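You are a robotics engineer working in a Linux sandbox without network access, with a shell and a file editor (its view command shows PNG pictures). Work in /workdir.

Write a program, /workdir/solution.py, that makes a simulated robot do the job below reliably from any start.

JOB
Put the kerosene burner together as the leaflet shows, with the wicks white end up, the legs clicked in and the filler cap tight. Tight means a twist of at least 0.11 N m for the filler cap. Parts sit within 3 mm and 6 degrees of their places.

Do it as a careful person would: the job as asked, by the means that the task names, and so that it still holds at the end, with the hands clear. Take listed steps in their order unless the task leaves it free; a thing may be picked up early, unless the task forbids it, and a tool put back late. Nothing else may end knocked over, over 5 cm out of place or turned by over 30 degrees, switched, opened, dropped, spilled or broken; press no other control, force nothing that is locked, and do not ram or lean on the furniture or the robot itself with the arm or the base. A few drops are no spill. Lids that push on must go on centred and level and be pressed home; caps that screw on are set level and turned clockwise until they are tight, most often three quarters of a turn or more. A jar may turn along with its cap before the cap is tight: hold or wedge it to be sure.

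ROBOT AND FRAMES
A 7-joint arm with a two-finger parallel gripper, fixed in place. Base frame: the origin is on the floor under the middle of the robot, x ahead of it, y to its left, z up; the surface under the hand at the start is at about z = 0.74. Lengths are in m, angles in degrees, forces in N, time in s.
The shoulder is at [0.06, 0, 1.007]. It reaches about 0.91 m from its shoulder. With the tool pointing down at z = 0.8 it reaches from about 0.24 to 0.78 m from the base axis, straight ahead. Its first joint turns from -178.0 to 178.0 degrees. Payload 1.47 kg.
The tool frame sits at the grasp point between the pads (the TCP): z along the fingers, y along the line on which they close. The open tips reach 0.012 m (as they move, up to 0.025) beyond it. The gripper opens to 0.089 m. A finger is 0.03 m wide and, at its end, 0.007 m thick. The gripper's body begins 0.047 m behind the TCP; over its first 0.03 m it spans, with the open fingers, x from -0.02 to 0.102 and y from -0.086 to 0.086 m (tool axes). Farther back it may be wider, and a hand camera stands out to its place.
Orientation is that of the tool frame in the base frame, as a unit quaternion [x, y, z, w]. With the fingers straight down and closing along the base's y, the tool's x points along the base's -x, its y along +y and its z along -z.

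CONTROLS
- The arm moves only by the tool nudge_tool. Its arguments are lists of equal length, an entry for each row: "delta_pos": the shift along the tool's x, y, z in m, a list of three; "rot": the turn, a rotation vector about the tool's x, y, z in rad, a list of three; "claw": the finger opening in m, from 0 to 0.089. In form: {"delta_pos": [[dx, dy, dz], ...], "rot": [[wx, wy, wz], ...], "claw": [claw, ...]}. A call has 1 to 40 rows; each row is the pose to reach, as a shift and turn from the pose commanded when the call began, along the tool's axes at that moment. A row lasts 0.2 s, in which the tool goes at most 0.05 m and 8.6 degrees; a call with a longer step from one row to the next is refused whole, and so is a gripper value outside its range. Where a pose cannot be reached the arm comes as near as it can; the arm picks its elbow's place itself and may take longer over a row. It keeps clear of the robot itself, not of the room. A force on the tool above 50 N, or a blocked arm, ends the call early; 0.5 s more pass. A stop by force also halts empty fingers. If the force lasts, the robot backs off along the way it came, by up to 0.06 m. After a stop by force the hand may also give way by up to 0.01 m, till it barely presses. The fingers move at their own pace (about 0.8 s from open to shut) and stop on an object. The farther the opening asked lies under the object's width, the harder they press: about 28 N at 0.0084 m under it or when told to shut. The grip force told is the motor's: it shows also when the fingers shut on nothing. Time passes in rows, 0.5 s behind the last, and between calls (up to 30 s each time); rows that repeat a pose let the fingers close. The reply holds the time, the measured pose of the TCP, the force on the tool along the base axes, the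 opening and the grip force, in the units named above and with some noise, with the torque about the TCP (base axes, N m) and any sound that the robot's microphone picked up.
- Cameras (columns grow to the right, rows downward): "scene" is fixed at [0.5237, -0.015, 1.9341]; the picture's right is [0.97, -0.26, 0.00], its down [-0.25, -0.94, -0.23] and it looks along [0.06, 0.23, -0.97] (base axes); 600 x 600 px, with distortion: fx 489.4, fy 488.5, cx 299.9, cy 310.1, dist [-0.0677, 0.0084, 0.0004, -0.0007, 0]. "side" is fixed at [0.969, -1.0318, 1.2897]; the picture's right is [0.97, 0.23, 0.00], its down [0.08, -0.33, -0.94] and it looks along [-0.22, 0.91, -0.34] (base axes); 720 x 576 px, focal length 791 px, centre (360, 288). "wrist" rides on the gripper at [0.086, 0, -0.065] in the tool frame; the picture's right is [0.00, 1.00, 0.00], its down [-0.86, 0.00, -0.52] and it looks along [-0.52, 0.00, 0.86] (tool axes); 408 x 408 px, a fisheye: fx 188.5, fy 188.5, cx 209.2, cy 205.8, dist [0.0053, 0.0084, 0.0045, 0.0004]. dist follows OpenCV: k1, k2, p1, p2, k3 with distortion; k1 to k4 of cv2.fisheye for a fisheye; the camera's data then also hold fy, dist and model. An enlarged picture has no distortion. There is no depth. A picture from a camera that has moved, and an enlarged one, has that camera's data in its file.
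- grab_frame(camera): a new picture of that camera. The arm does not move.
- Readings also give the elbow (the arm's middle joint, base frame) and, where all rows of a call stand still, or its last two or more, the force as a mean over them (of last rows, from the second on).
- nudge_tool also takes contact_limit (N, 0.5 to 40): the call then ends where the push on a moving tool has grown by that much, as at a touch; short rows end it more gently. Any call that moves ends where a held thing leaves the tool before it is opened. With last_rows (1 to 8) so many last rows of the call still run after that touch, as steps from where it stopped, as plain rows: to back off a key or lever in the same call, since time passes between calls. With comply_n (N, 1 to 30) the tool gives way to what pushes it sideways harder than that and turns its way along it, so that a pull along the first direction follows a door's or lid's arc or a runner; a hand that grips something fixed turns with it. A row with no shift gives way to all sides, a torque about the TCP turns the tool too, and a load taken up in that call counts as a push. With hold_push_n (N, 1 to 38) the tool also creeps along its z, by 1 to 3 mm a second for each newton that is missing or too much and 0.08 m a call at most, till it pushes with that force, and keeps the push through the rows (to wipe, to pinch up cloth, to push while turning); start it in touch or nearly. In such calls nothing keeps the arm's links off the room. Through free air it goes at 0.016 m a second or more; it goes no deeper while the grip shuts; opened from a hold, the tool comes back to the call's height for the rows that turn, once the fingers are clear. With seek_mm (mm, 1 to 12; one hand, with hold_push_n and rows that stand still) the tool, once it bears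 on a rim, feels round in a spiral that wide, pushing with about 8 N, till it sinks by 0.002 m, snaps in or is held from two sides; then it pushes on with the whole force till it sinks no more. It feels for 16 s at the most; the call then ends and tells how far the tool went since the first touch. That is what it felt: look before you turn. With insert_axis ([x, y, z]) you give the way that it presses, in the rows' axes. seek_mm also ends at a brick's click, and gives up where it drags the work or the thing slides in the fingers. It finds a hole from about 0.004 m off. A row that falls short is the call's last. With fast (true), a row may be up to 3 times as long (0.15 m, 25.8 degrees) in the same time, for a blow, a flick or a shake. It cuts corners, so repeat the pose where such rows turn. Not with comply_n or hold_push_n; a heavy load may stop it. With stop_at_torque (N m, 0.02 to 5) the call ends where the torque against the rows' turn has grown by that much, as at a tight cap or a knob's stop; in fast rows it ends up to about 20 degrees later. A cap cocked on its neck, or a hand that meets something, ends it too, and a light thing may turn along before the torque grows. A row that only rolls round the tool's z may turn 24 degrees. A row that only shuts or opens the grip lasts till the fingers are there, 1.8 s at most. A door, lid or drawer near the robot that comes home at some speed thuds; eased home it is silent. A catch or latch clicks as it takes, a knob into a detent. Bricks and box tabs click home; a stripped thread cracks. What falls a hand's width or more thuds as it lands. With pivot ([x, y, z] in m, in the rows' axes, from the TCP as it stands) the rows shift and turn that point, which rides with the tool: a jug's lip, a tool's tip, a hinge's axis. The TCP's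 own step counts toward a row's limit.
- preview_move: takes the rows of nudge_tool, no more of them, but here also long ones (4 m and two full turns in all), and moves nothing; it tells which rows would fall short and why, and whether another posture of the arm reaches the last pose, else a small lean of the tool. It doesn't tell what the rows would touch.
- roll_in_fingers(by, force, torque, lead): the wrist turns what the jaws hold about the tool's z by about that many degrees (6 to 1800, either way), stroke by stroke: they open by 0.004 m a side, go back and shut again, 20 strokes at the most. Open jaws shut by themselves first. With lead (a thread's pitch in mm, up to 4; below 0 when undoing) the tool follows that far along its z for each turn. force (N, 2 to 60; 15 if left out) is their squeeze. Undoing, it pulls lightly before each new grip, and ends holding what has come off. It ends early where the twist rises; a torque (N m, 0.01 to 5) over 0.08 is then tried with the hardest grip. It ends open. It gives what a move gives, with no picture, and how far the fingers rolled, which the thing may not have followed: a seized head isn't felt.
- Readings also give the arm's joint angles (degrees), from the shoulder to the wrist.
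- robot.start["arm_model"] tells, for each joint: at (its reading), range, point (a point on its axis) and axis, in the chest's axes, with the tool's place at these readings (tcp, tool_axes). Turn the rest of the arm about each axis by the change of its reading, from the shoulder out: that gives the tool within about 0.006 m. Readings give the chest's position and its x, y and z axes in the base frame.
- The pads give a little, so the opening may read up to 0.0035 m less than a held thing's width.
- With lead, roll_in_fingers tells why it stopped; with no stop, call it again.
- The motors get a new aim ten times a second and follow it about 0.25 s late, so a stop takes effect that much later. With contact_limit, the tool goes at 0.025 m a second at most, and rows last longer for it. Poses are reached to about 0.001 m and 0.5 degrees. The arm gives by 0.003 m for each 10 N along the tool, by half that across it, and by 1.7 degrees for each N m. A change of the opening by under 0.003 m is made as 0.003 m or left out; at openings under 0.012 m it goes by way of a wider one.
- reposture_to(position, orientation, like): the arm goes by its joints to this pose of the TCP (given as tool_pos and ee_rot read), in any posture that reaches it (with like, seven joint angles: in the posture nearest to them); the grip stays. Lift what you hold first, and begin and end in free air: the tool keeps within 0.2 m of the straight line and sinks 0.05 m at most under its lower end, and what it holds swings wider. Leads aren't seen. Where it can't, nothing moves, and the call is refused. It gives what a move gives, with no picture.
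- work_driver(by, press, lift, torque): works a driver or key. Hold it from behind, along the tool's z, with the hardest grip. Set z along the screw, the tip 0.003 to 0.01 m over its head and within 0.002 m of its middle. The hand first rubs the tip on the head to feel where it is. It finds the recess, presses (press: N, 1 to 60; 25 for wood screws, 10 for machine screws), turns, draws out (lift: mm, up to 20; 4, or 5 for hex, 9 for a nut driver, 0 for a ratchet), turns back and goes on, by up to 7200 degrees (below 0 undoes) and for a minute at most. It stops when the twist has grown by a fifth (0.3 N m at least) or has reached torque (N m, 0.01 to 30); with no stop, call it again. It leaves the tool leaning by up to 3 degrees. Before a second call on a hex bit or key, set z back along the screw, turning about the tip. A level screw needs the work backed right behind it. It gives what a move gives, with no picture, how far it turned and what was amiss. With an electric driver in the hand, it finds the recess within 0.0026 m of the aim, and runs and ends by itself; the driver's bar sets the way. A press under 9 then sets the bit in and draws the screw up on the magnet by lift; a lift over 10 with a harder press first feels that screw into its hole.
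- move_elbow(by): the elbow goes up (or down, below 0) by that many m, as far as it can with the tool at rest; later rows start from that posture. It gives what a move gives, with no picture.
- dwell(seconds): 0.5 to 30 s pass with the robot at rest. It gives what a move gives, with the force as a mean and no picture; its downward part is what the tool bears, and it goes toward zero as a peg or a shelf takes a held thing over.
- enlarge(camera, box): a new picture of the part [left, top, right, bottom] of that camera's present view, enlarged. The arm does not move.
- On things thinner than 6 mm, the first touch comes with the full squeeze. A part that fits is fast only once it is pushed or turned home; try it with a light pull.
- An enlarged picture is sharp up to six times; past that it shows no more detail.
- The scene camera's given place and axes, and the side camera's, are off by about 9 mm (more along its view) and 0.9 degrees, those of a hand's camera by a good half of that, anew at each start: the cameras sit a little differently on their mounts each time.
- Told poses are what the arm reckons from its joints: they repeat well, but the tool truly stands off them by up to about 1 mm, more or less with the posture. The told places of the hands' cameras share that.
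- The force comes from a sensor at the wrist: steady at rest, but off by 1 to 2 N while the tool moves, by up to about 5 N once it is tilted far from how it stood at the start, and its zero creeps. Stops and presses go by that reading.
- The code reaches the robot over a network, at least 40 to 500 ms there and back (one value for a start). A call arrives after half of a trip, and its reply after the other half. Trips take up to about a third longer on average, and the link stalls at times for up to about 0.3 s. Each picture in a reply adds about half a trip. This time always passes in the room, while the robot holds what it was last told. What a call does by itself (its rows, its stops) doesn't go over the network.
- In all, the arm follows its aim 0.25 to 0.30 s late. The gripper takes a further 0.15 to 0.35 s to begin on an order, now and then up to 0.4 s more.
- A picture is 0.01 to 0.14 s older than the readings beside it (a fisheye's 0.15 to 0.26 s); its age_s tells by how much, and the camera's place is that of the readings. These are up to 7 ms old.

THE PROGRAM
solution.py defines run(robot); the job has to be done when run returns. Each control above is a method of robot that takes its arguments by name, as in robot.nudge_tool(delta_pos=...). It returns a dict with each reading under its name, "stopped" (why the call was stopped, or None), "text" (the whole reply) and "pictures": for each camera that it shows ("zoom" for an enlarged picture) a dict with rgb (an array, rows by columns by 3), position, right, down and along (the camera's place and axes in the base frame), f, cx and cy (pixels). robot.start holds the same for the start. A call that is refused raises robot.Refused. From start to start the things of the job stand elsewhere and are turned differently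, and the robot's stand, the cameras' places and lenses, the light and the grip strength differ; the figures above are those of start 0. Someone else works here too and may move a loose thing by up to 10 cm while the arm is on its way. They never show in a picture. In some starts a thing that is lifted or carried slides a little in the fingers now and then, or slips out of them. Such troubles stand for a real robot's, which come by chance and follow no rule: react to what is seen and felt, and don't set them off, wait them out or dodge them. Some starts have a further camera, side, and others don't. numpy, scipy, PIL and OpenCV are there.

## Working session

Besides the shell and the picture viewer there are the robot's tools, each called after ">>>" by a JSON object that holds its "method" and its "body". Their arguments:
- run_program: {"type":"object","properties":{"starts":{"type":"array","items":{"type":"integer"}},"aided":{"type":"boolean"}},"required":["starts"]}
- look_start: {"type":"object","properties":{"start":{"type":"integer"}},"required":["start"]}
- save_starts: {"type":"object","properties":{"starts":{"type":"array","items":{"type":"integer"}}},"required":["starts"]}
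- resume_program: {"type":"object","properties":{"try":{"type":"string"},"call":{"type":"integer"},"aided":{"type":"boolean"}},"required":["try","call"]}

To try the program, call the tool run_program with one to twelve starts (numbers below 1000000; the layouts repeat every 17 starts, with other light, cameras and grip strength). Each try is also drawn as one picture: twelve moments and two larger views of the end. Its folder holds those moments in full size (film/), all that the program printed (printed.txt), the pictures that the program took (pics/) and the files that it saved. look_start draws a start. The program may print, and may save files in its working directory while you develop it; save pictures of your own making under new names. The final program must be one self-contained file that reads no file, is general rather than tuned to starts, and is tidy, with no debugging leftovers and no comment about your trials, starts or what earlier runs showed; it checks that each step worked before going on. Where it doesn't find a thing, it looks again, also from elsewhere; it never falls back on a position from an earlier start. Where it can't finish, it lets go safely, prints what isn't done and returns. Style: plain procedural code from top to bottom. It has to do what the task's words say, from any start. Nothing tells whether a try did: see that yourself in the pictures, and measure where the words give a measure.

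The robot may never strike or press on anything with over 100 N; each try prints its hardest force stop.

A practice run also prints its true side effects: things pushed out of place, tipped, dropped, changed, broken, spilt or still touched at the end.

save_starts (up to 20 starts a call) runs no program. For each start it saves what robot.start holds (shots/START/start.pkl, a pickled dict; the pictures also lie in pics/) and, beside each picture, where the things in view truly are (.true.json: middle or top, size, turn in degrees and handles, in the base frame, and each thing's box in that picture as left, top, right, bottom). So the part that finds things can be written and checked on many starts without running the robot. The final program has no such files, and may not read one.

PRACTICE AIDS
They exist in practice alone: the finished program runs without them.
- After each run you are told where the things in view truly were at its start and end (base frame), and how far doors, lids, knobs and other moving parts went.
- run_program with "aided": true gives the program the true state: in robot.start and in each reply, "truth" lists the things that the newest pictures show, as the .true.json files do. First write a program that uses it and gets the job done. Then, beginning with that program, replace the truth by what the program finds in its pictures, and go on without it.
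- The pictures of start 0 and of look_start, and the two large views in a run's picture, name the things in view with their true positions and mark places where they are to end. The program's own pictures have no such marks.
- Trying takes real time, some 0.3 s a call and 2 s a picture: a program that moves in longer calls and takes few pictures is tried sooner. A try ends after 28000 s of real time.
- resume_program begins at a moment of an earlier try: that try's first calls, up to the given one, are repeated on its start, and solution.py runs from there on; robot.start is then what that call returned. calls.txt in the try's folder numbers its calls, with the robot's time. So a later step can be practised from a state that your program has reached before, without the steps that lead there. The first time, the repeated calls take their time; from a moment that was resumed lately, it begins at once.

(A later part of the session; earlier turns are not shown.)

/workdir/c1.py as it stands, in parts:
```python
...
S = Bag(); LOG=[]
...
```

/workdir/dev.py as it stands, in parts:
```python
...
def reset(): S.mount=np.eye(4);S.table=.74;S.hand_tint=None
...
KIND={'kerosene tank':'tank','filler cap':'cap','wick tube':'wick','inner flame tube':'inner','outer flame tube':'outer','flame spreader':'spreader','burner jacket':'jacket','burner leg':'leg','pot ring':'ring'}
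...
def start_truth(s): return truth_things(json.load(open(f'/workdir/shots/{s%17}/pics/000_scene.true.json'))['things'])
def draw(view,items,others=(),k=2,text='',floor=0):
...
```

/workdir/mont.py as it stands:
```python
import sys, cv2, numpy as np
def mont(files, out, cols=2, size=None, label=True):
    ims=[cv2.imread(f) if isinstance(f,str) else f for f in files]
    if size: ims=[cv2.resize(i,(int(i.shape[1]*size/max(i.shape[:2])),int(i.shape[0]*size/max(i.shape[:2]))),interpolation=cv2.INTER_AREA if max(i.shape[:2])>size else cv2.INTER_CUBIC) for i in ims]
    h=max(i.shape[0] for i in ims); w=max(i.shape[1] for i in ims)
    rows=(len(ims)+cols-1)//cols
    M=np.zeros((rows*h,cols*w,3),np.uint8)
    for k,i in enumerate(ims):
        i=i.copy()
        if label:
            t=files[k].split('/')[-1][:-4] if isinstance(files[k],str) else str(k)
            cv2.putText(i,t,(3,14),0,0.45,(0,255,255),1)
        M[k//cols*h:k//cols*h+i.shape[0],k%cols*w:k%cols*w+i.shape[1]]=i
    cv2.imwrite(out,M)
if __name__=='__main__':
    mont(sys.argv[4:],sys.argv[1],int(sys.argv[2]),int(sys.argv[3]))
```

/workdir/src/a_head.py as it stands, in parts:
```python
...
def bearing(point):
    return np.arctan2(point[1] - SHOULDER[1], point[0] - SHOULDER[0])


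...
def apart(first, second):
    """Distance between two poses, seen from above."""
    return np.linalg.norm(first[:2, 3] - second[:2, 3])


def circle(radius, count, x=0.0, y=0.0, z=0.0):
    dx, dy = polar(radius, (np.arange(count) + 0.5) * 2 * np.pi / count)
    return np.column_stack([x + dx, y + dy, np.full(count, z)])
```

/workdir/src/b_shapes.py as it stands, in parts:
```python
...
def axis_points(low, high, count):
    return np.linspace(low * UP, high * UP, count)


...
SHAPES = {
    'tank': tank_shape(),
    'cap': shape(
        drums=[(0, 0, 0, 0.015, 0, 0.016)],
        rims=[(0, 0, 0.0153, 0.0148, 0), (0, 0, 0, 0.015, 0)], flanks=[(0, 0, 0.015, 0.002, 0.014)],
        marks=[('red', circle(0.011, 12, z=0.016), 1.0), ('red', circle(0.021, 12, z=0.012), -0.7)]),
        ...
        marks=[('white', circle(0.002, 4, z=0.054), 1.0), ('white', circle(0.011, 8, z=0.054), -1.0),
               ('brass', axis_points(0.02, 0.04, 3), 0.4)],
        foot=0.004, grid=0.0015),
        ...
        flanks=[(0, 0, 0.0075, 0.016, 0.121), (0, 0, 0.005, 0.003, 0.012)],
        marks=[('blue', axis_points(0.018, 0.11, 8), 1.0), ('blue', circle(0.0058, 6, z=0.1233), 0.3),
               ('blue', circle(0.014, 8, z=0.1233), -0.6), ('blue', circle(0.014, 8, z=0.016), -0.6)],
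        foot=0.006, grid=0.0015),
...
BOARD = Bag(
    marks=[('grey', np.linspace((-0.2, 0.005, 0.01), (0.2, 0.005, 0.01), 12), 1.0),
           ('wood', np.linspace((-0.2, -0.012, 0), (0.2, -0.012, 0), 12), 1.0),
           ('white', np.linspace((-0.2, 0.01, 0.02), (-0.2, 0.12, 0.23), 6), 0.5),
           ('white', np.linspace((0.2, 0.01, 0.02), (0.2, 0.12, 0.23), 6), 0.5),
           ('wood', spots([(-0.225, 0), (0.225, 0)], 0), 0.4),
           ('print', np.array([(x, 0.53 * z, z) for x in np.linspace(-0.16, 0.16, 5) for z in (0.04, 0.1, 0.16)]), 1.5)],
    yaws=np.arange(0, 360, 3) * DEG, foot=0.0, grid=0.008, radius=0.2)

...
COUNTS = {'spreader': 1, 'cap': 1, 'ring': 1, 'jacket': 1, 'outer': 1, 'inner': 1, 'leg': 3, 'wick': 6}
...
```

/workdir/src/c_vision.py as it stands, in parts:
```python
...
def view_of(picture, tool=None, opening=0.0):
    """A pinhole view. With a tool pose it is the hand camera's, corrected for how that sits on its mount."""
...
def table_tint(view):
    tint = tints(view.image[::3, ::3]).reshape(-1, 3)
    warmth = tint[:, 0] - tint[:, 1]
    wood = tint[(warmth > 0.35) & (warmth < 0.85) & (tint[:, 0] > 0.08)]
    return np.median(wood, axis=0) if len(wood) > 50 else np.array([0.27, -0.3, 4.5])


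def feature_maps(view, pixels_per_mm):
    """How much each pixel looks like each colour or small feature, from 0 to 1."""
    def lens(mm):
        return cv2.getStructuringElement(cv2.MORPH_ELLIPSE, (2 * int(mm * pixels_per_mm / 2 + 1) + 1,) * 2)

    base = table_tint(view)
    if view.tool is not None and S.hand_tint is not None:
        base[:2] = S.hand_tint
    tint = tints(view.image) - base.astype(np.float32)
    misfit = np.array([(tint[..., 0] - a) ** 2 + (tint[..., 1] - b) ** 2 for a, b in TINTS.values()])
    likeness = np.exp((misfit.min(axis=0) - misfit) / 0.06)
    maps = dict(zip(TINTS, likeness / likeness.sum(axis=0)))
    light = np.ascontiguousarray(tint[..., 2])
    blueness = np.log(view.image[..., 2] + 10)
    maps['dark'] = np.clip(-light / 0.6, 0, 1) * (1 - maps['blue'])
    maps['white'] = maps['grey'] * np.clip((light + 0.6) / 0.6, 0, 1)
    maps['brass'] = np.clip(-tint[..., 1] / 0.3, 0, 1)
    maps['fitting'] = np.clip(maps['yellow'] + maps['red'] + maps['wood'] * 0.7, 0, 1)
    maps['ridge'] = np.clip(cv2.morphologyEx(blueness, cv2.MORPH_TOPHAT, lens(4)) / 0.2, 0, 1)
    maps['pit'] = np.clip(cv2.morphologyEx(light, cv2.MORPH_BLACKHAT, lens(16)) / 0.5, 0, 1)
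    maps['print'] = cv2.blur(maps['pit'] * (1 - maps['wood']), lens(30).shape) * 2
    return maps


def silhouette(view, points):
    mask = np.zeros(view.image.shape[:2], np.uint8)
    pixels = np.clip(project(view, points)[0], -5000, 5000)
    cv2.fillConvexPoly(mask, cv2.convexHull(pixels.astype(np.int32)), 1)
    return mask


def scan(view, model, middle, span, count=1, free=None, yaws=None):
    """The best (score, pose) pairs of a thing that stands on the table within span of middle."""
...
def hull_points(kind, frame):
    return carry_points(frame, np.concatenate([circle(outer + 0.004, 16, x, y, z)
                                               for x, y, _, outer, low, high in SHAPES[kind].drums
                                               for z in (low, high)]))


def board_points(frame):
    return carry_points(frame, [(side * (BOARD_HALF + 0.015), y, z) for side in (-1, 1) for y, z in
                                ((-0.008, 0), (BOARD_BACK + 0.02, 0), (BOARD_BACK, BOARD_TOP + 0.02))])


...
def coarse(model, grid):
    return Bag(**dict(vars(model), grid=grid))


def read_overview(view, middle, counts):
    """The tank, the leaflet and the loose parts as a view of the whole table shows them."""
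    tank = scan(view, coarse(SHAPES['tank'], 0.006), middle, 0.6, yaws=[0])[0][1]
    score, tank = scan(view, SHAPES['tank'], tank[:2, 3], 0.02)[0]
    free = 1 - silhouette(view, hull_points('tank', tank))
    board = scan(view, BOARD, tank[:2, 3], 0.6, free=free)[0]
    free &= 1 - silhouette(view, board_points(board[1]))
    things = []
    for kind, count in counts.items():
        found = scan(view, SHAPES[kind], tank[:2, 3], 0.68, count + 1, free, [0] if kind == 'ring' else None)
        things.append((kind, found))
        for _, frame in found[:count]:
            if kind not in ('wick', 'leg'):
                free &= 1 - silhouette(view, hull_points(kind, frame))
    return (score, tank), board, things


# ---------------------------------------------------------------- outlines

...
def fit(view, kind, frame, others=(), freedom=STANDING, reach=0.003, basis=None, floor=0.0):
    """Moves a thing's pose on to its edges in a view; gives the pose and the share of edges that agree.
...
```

View /workdir/v/b.png

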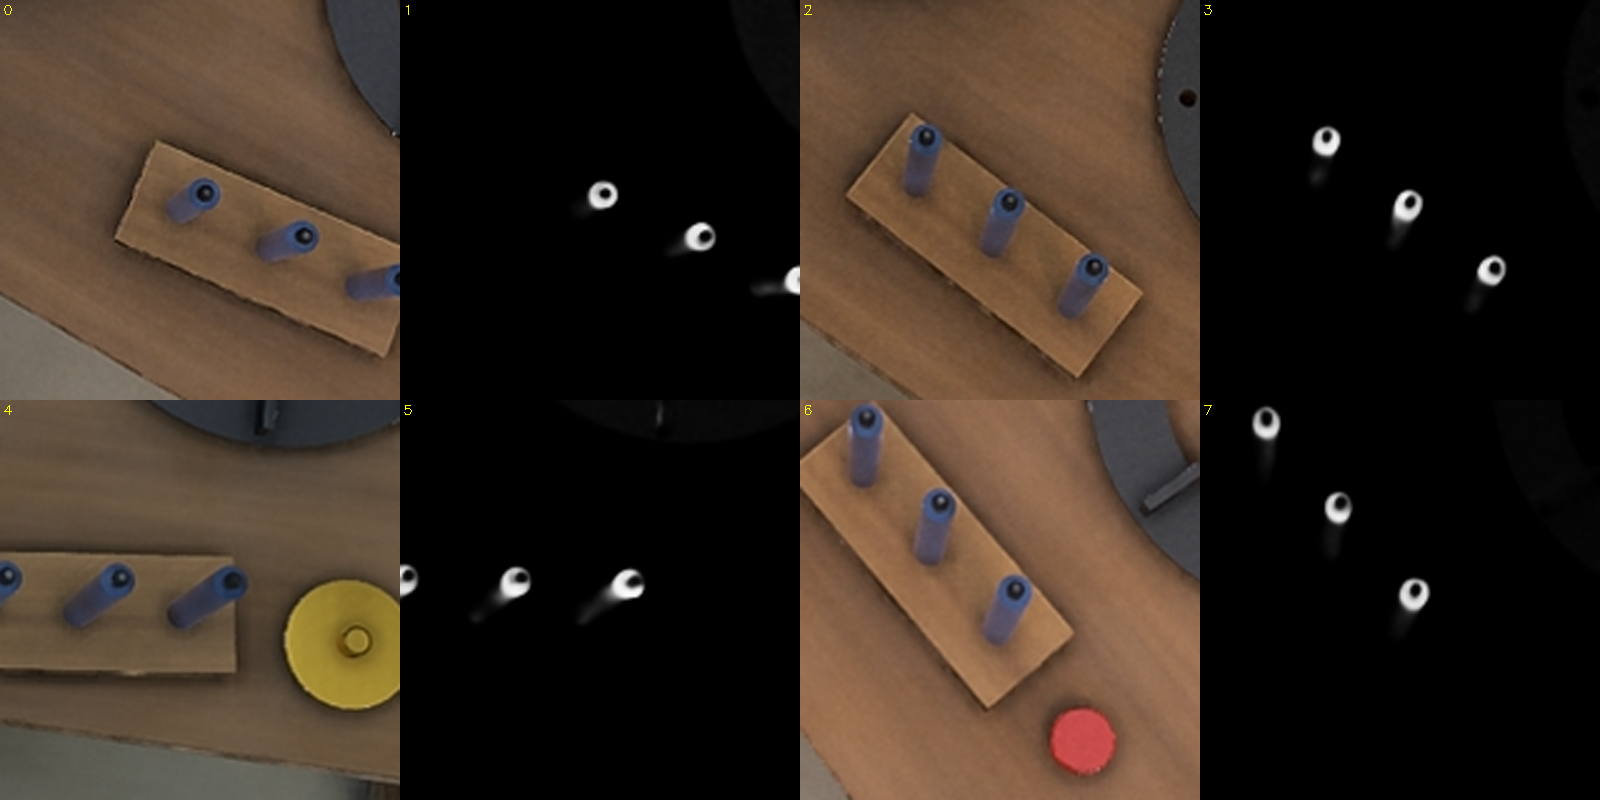

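```bash
cd /workdir && python3 - <<'EOF'
s=open('src/b_shapes.py').read()
s=s.replace("""        marks=[('blue', axis_points(0.018, 0.11, 8), 1.0), ('blue', circle(0.0058, 6, z=0.1233), 0.3),
               ('blue', circle(0.014, 8, z=0.1233), -0.6), ('blue', circle(0.014, 8, z=0.016), -0.6)],""",
"""        marks=[('cool', axis_points(0.016, 0.11, 8), 1.0), ('blue', circle(0.0058, 6, z=0.1233), 0.6),
               ('blue', circle(0.013, 8, z=0.1233), -0.6), ('cool', circle(0.014, 8, z=0.014), -1.0)],""")
s=s.replace("""    yaws=np.arange(0, 360, 3) * DEG, foot=0.0, grid=0.008, radius=0.2)""","""    yaws=np.arange(-150, -29, 2) * DEG, foot=0.0, grid=0.006, radius=0.2)""")
s=s.replace("""               ('brass', axis_points(0.02, 0.04, 3), 0.4)],""","""               ('brass', axis_points(0.02, 0.04, 3), 0.5), ('cool', circle(0.014, 8, z=0.016), -0.5)],""")
open('src/b_shapes.py','w').write(s)
s=open('src/c_vision.py').read()
s=s.replace("""    maps['brass'] =""","""    maps['cool'] = np.clip(tint[..., 1] / 0.5, 0, 1)
    maps['brass'] =""")
i=s.index("def read_overview");j=s.index("# ---------------------------------------------------------------- outlines")
s=s[:i]+'''def cluster(found, count):
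    """The best count of the (score, pose) pairs that stand together in one holder."""
    groups = [[pair for pair in found if apart(pair[1], frame) < 0.11][:count] for _, frame in found]
    return max(groups, key=lambda group: sum(score for score, _ in group))


def read_overview(view, middle, counts):
    """The tank, the leaflet and the loose parts as a view of the whole table shows them."""
    tank = scan(view, coarse(SHAPES['tank'], 0.006), middle, 0.6, yaws=[0])[0][1]
    score, tank = scan(view, SHAPES['tank'], tank[:2, 3], 0.02)[0]
    free = 1 - silhouette(view, hull_points('tank', tank))
    board = scan(view, BOARD, tank[:2, 3], 0.6, 1, free, BOARD.yaws + bearing(tank[:2, 3]))[0]
    free &= 1 - silhouette(view, board_points(board[1]))
    things = []
    for kind, count in counts.items():
        found = scan(view, SHAPES[kind], tank[:2, 3], 0.68, 2 * count, free)
        things.append((kind, cluster(found, count) + found[count:count + 1]))
        for _, frame in cluster(found, count):
            free &= 1 - silhouette(view, hull_points(kind, frame))
    return (score, tank), board, things


'''+s[j:]
open('src/c_vision.py','w').write(s)
EOF
python3 t_sur.py t | cut -c1-260;python3 t_sur.py 14 17 21 22 27 31 33 | cut -c1-260
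cat > t_wr.py <<'EOF'
from dev import *
CAL=pickle.load(open('cal.pkl','rb'));ims=[]
for s in (0,2,3,4,5):
    reset();S.mount,tank=CAL[s];S.table=tank[2,3];L=pickle.load(open(f'runs/007_start{s}/log.pkl','rb'));tr=start_truth(s)
    S.hand_tint=table_tint(view_of(L[5]['pic']))[:2]
    for l in L[11:]:
        if l['tag'][-4:] not in('wide','near'):continue
        k=KIND[l['tag'][:-5]];v=view_of(l['pic'],l['T'],l['gap']);mine=[T for kk,T in tr if kk==k];mid=np.mean([T[:2,3] for T in mine],0)+.03
        t0=time.time();f=scan(v,SHAPES[k],mid,.14,COUNTS[k]+2);o=[];it=[]
        for sc,T in f:
            T2,su=fit(v,k,T,[('tank',tank)],floor=S.table+(.0195 if k in('wick','leg') else -1))
            e=min(apart(T2,U) for U in mine)*1e3;o.append(f'{sc:.2f}/{su:.2f}'+(f'({e:.1f},{apart(T,T2)*1e3:.1f})' if e<5 else 'x'))
            if e<5:it.append((k,T2))
        print(s,k,l['tag'][-4:],*o)
        if s==3 and l['tag'][-4:]=='near':ims.append(draw(v,it,k=1.25,floor=S.table+(.0195 if k in('wick','leg') else -1)))
mont(ims,'v/a.png',4)
EOF
python3 t_wr.py | sort -s -k2,2
```

```text
0 tank 2.00 6 y-0 bd 3.62 [-0.21 -0.2 ] | spr 0.98/0.35 8 | cap 0.99/0.14 3 | rin 1.90/1.30 6 | jac 1.17/0.49 8 | out 0.91/0.44 3 | inn 1.03/0.47 6 | leg 1.11/0.39 6 | wic 1.19/0.61 8 2.4s
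2 tank 2.07 19 y1 bd 3.60 [-0.26 -0.16] | spr 1.00/0.34 3 | cap 0.99/0.15 1 | rin 1.91/1.30 4 | jac 1.07/0.53 4 | out 0.76/0.49 4 | inn 0.86/0.52 2 | leg 1.13/0.42 1 | wic 1.17/0.60 4 2.2s
3 tank 1.99 12 y-1 bd 3.58 [-0.32 -0.23] | spr 1.00/0.33 5 | cap 0.99/0.13 4 | rin 1.84/1.28 3 | jac 1.09/0.43 1 | out 1.05/0.41 3 | inn 0.96/0.46 4 | leg 1.09/0.58 5 | wic 1.01/0.49 2 2.1s
4 tank 2.07 18 y1 bd 3.53 [-0.14 -0.24] | spr 1.00/0.34 6 | cap 0.99/0.18 3 | rin 1.92/1.28 3 | jac 1.18/0.49 3 | out 0.89/0.41 2 | inn 1.18/0.52 3 | leg 1.11/0.82 4 | wic 1.03/0.45 6 1.6s
5 tank 2.04 23 y0 bd 3.52 [-0.17 -0.25] | spr 1.00/0.34 6 | cap 1.00/0.15 4 | rin 1.91/1.29 6 | jac 0.78/0.60 13 | out 0.65/0.45 7 | inn 0.82/0.55 7 | leg 1.12/0.42 2 | wic 1.26/0.65 5 1.7s
14 tank 1.96 19 y3 bd 3.48 [-0.19 -0.19] | spr 0.66/0.35 8 | cap 0.98/0.14 1 | rin 1.83/1.31 5 | jac 0.93/0.39 1 | out 0.96/0.41 1 | inn 0.83/0.46 2 | leg 0.81/0.59 6 | wic 0.70/0.72 4 1.7s
17 tank 1.98 22 y3 bd 3.51 [-0.21 -0.21] | spr 0.93/0.41 8 | cap 0.98/0.16 2 | rin 1.80/1.33 5 | jac 0.88/0.40 4 | out 0.76/0.44 2 | inn 0.82/0.43 5 | leg 0.90/0.55 3 | wic 0.77/0.61 4 1.8s
21 tank 1.97 9 y1 bd 3.60 [-0.15 -0.24] | spr 0.68/0.38 7 | cap 0.87/0.18 8 | rin 1.81/1.31 7 | jac 1.09/0.48 5 | out 1.09/0.50 6 | inn 0.79/0.60 5 | leg 1.03/0.83 6 | wic 1.20/0.82 7 2.2s
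22 tank 2.01 7 y0 bd 3.43 [-0.19 -0.24] | spr 0.76/0.41 5 | cap 0.96/0.17 4 | rin 1.76/1.37 3 | jac 0.64/0.43 4 | out 0.77/0.41 2 | inn 0.76/0.45 2 | leg 0.70/0.64 4 | wic 0.69/0.48 3 2.3s
0 cap wide 0.99/0.92(1.3,0.9) 0.14/0.32x 0.11/0.35x
0 cap near 0.97/0.92(1.6,1.6) 0.20/0.00x 0.10/0.00x
2 cap wide 0.99/0.89(1.6,0.6) 0.13/0.00x 0.12/0.20x
2 cap near 0.97/0.89(2.3,1.7) 0.21/0.00x 0.13/0.11x
3 cap wide 0.98/0.92(1.1,1.1) 0.12/0.28x 0.11/0.23x
3 cap near 0.97/0.81(2.2,0.9) 0.24/0.00x 0.19/0.17x
4 cap wide 0.99/0.87(2.1,0.7) 0.12/0.20x 0.12/0.22x
4 cap near 0.96/0.89(2.4,2.0) 0.20/0.11x 0.13/0.00x
5 cap wide 0.99/0.87(0.5,0.5) 0.14/0.37x 0.12/0.18x
5 cap near 0.96/0.87(1.8,1.8) 0.20/0.00x 0.14/0.17x
0 inner wide 0.65/0.74(2.4,2.4) 0.33/0.23x 0.33/0.23x
0 inner near 0.89/0.92(1.2,1.3) 0.68/0.18x 0.53/0.00x
2 inner wide 0.66/0.72(1.3,1.8) 0.29/0.30x 0.28/0.00x
2 inner near 0.98/0.72(2.5,1.2) 0.60/0.16x 0.52/0.44x
3 inner wide 0.61/0.77(1.0,0.7) 0.48/0.29x 0.39/0.34x
3 inner near 0.69/0.20x 0.65/0.63(1.7,0.3) 0.50/0.11x
4 inner wide 0.81/0.77(1.4,0.7) 0.44/0.16x 0.43/0.22x
4 inner near 0.84/0.91(2.1,1.0) 0.66/0.27x 0.41/0.16x
5 inner wide 0.70/0.60(1.6,1.6) 0.29/0.15x 0.26/0.22x
5 inner near 0.76/0.63(0.9,0.9) 0.63/0.19x 0.42/0.08x
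0 jacket wide 1.00/0.98(1.8,0.7) 0.35/0.24x 0.30/0.20x
0 jacket near 1.02/0.72(1.2,0.4) 0.48/0.05x 0.35/0.04x
2 jacket wide 0.86/0.98(1.0,1.0) 0.31/0.18x 0.30/0.17x
2 jacket near 1.10/0.61(0.8,0.8) 0.55/0.05x 0.42/0.05x
3 jacket wide 0.85/0.86(1.1,0.7) 0.32/0.21x 0.31/0.22x
3 jacket near 1.03/0.62(1.5,0.0) 0.46/0.23x 0.42/0.06x
4 jacket wide 1.13/0.96(1.9,0.4) 0.37/0.23x 0.32/0.26x
4 jacket near 1.00/0.78(1.7,0.7) 0.55/0.07x 0.39/0.05x
5 jacket wide 1.02/0.98(1.3,0.5) 0.33/0.22x 0.31/0.27x
5 jacket near 0.95/0.82(1.3,0.6) 0.50/0.15x 0.34/0.09x
0 leg wide 0.88/0.78(2.0,3.0) 0.83/0.77x 0.79/0.72(2.4,2.3) 0.63/0.29x 0.60/0.39x
0 leg near 1.18/0.71(0.8,0.5) 1.11/0.79(0.9,1.4) 0.87/0.56(1.7,3.7) 0.76/0.17x 0.69/0.19x
2 leg wide 0.86/0.75x 0.79/0.57(2.3,1.2) 0.78/0.72(0.8,3.1) 0.66/0.35x 0.59/0.24x
2 leg near 1.32/0.83(1.6,1.5) 1.12/0.37x 0.95/0.14x 0.89/0.07x 0.87/0.11x
3 leg wide 0.92/0.60(0.5,0.5) 0.73/0.72x 0.71/0.51(3.8,0.5) 0.61/0.29x 0.57/0.36x
3 leg near 1.15/0.39x 1.14/0.16x 1.09/0.79(1.2,1.4) 0.95/0.23x 0.73/0.34x
4 leg wide 0.91/0.84(1.5,1.5) 0.88/0.82(1.3,1.8) 0.76/0.56x 0.62/0.24x 0.58/0.31x
4 leg near 1.27/0.73(2.3,0.8) 1.20/0.40(4.7,1.4) 1.17/0.81(2.1,3.2) 0.78/0.38x 0.68/0.15x
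5 leg wide 0.89/0.73x 0.76/0.76(3.9,1.2) 0.76/0.74x 0.62/0.24x 0.60/0.39x
5 leg near 1.25/0.51(1.5,0.4) 1.21/0.14(4.8,1.6) 1.16/0.60(1.6,0.7) 0.76/0.28x 0.70/0.16x
0 outer wide 0.73/0.81(1.6,2.2) 0.38/0.24x 0.34/0.26x
0 outer near 1.16/0.77(1.1,0.5) 0.49/0.11x 0.38/0.18x
2 outer wide 0.65/0.76(1.1,0.4) 0.32/0.30x 0.29/0.21x
2 outer near 1.04/0.44(2.3,1.3) 0.59/0.12x 0.54/0.09x
3 outer wide 0.74/0.81(1.4,0.7) 0.32/0.30x 0.29/0.26x
3 outer near 0.98/0.64(2.4,1.0) 0.62/0.11x 0.47/0.16x
4 outer wide 0.74/0.88(1.4,0.7) 0.31/0.23x 0.31/0.27x
4 outer near 0.96/0.67(1.9,0.7) 0.43/0.26x 0.38/0.13x
5 outer wide 0.70/0.79(1.0,0.7) 0.31/0.27x 0.29/0.23x
5 outer near 1.01/0.68(1.3,0.5) 0.58/0.13x 0.49/0.14x
0 ring wide 1.80/0.95(1.6,1.0) 1.20/0.14x 1.20/0.13x
0 ring near 1.87/0.94(0.7,0.7) 1.22/0.08x 1.22/0.06x
2 ring wide 1.78/0.92(1.7,0.6) 1.25/0.20x 1.21/0.15x
2 ring near 1.88/0.89(2.2,0.5) 1.24/0.06x 1.21/0.07x
3 ring wide 1.80/0.93(1.7,0.6) 1.22/0.17x 1.22/0.21x
3 ring near 1.84/0.84(2.0,0.4) 1.23/0.10x 1.22/0.08x
4 ring wide 1.84/0.96(2.2,0.8) 1.23/0.19x 1.22/0.19x
4 ring near 1.84/0.84(1.9,1.1) 1.24/0.16x 1.23/0.13x
5 ring wide 1.80/0.94(1.1,1.1) 1.21/0.17x 1.20/0.15x
5 ring near 1.83/0.85(0.7,0.7) 1.20/0.13x 1.20/0.11x
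0 spreader wide 0.92/0.80(1.9,1.9) 0.36/0.14x 0.35/0.23x
0 spreader near 1.00/0.88(0.4,0.4) 0.32/0.00x 0.31/0.08x
2 spreader wide 0.94/0.80(1.7,1.7) 0.35/0.22x 0.35/0.18x
2 spreader near 1.00/0.92(2.1,1.1) 0.33/0.00x 0.31/0.07x
3 spreader wide 0.96/0.82(1.3,0.9) 0.37/0.27x 0.34/0.31x
3 spreader near 1.00/0.90(2.1,0.8) 0.32/0.00x 0.31/0.00x
4 spreader wide 0.98/0.81(2.4,0.9) 0.36/0.28x 0.35/0.29x
4 spreader near 1.00/0.87(2.1,0.2) 0.33/0.10x 0.33/0.10x
5 spreader wide 0.96/0.76(0.9,2.0) 0.35/0.18x 0.35/0.29x
5 spreader near 1.00/0.88(1.6,1.3) 0.33/0.05x 0.32/0.00x
0 wick wide 1.01/0.53(4.2,1.2) 0.85/0.65(1.1,2.0) 0.78/0.52(0.9,1.8) 0.76/0.67(2.0,0.7) 0.71/0.49(1.7,1.1) 0.68/0.48(1.2,0.2) 0.62/0.36x 0.43/0.24x
0 wick near 1.28/0.60(1.8,2.9) 1.25/0.66(0.9,2.7) 1.24/0.55(1.0,1.5) 1.24/0.53(3.4,0.8) 1.21/0.58(1.5,2.5) 1.20/0.53(0.5,2.3) 0.23/0.19x 0.22/0.36x
2 wick wide 0.90/0.65(1.3,2.4) 0.89/0.59(1.6,2.9) 0.77/0.70(1.3,1.7) 0.77/0.88(0.5,0.8) 0.77/0.61(0.8,1.0) 0.75/0.82(1.6,0.9) 0.36/0.21x 0.36/0.30x
2 wick near 1.31/0.59(0.7,3.1) 1.30/0.45x 1.30/0.55(1.9,3.0) 1.29/0.57(2.7,3.2) 1.20/0.36(1.8,2.1) 1.15/0.43x 0.64/0.15x 0.61/0.00x
3 wick wide 0.95/0.72(0.9,1.7) 0.79/0.48(1.7,2.6) 0.78/0.75(1.7,0.8) 0.77/0.75(0.8,1.1) 0.74/0.57(0.9,1.9) 0.71/0.64(1.1,1.3) 0.35/0.53x 0.33/0.19x
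3 wick near 1.31/0.55(2.1,0.8) 1.31/0.53(0.8,1.2) 1.30/0.58(1.5,2.8) 1.27/0.53(2.1,2.3) 1.24/0.62(2.6,1.9) 1.19/0.55(2.1,2.6) 0.71/0.14x 0.56/0.00x
4 wick wide 0.98/0.59(1.8,1.7) 0.89/0.65(2.4,2.0) 0.85/0.54(1.6,2.3) 0.79/0.70(2.0,0.4) 0.75/0.67(1.9,0.8) 0.75/0.00x 0.67/0.60(2.0,1.4) 0.65/0.06x
4 wick near 1.29/0.57(2.2,2.3) 1.29/0.49(4.3,0.2) 1.29/0.64(2.5,2.7) 1.28/0.51x 1.28/0.74(2.4,1.8) 1.26/0.64(1.4,3.8) 0.58/0.00x 0.54/0.26x
5 wick wide 0.91/0.56(0.5,2.4) 0.85/0.59(0.1,1.8) 0.81/0.86(0.6,0.2) 0.80/0.88(0.6,1.0) 0.77/0.67(0.5,1.0) 0.75/0.61(0.8,0.4) 0.34/0.45x 0.29/0.34x
5 wick near 1.32/0.53x 1.30/0.38x 1.29/0.60(1.2,3.3) 1.28/0.55(0.6,2.1) 1.28/0.45(1.5,2.7) 1.25/0.58(4.3,1.2) 0.72/0.24x 0.57/0.14xTraceback (most recent call last):
  File "/workdir/t_sur.py", line 24, in <module>
    ims.append(test(s,c,s))
               ~~~~^^^^^^^
  File "/workdir/t_sur.py", line 9, in test
    o+=f' | {k[:3]} {f[n-1][0]:.2f}/{f[n][0]:.2f} {max(e):.0f}'+('!!' if max(e)>20 else '')
                                     ~^^^
IndexError: list index out of range
```

View /workdir/v/a.png

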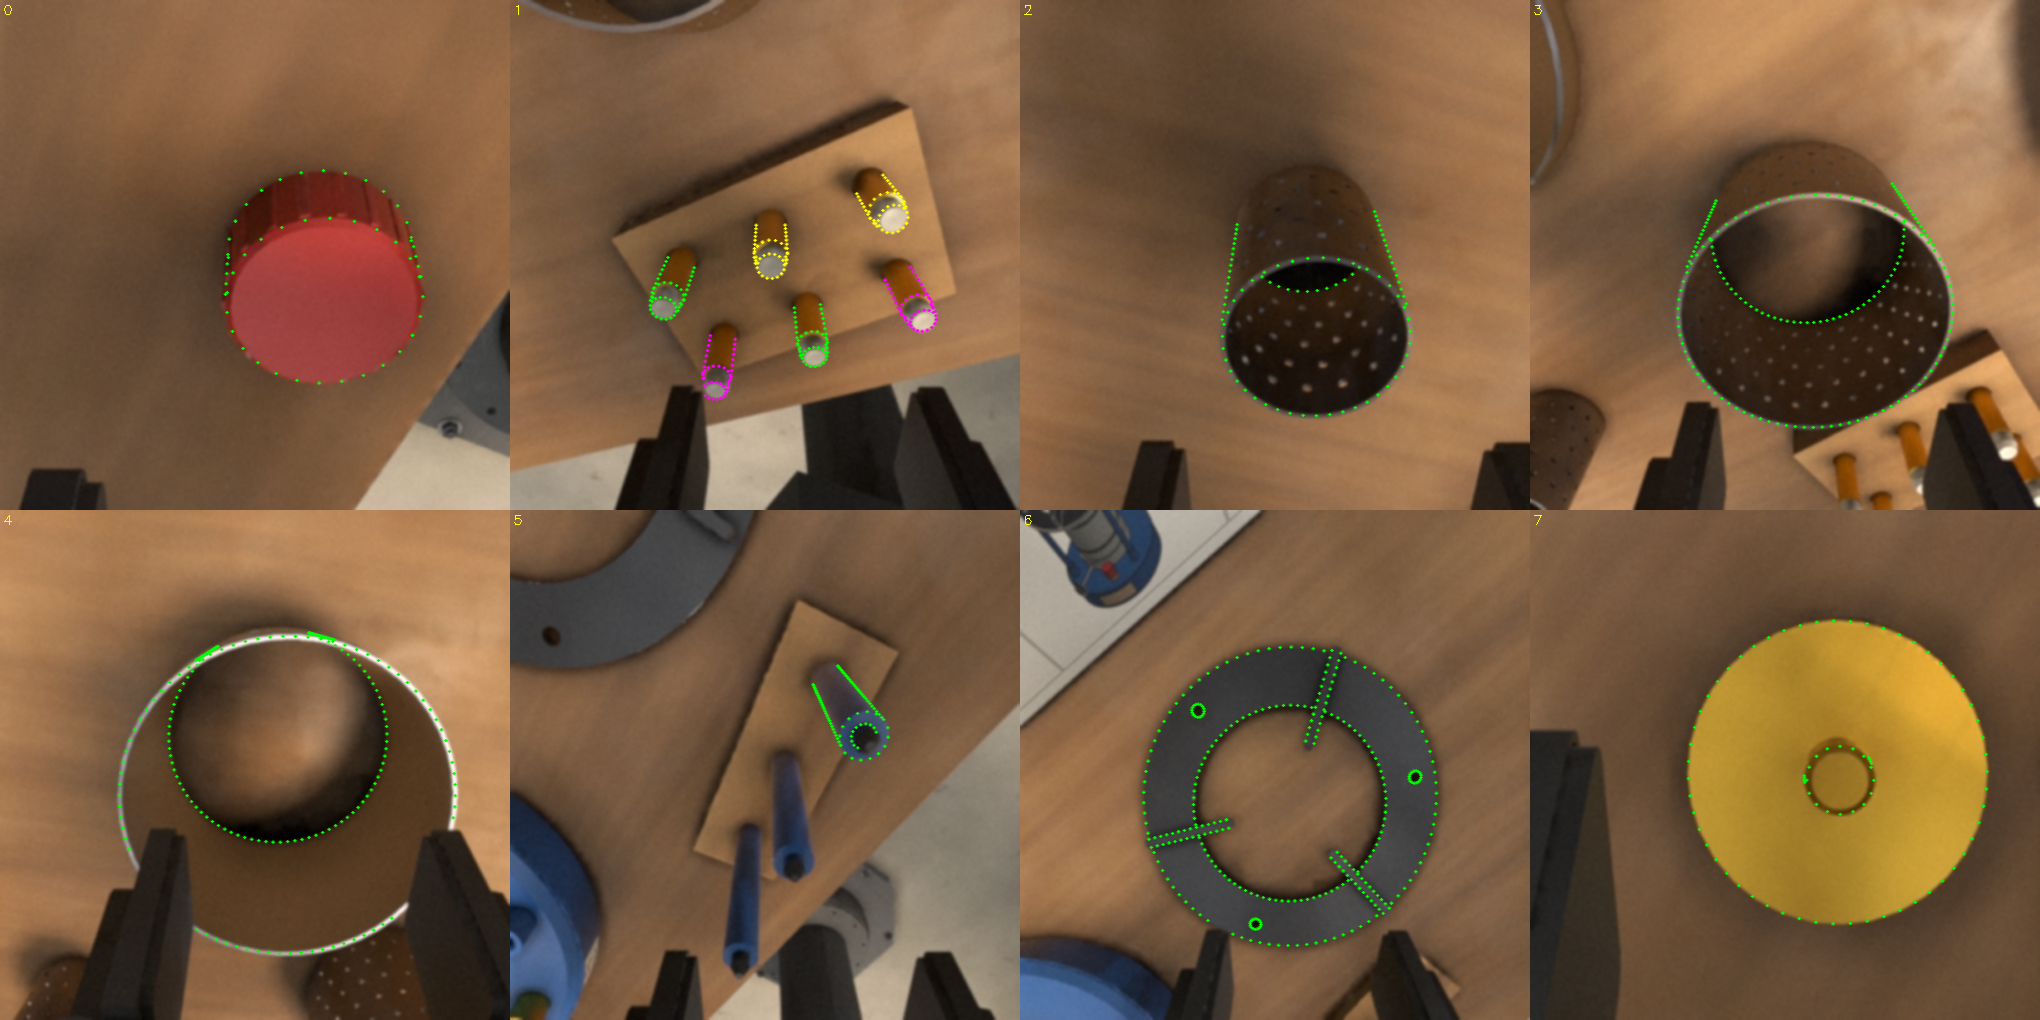

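```bash
cd /workdir && python3 -c "
from dev import *
L=pickle.load(open('runs/004_start7/log.pkl','rb'));M=pickle.load(open('runs/005_start7/log.pkl','rb'))
print([(i,l['tag']) for i,l in enumerate(M) if 'hover' in l['tag']])
g=lambda l:cv2.cvtColor(l['pic']['rgb'],cv2.COLOR_RGB2BGR)
h=[l for l in M if 'hover' in l['tag']]
mont([g(L[i]) for i in (27,29,23,25)]+[g(h[i]) for i in (0,1,6,8,9,10,11,14)],'v/a.png',4,480)
"
```

```text
[(5, 'cap hover'), (10, 'wick hover'), (13, 'wick hover'), (16, 'wick hover'), (19, 'wick hover'), (22, 'wick hover'), (25, 'wick hover'), (29, 'inner hover'), (32, 'outer hover'), (36, 'spreader hover'), (39, 'jacket hover'), (43, 'leg hover'), (46, 'leg hover'), (49, 'leg hover'), (53, 'ring hover')]
```

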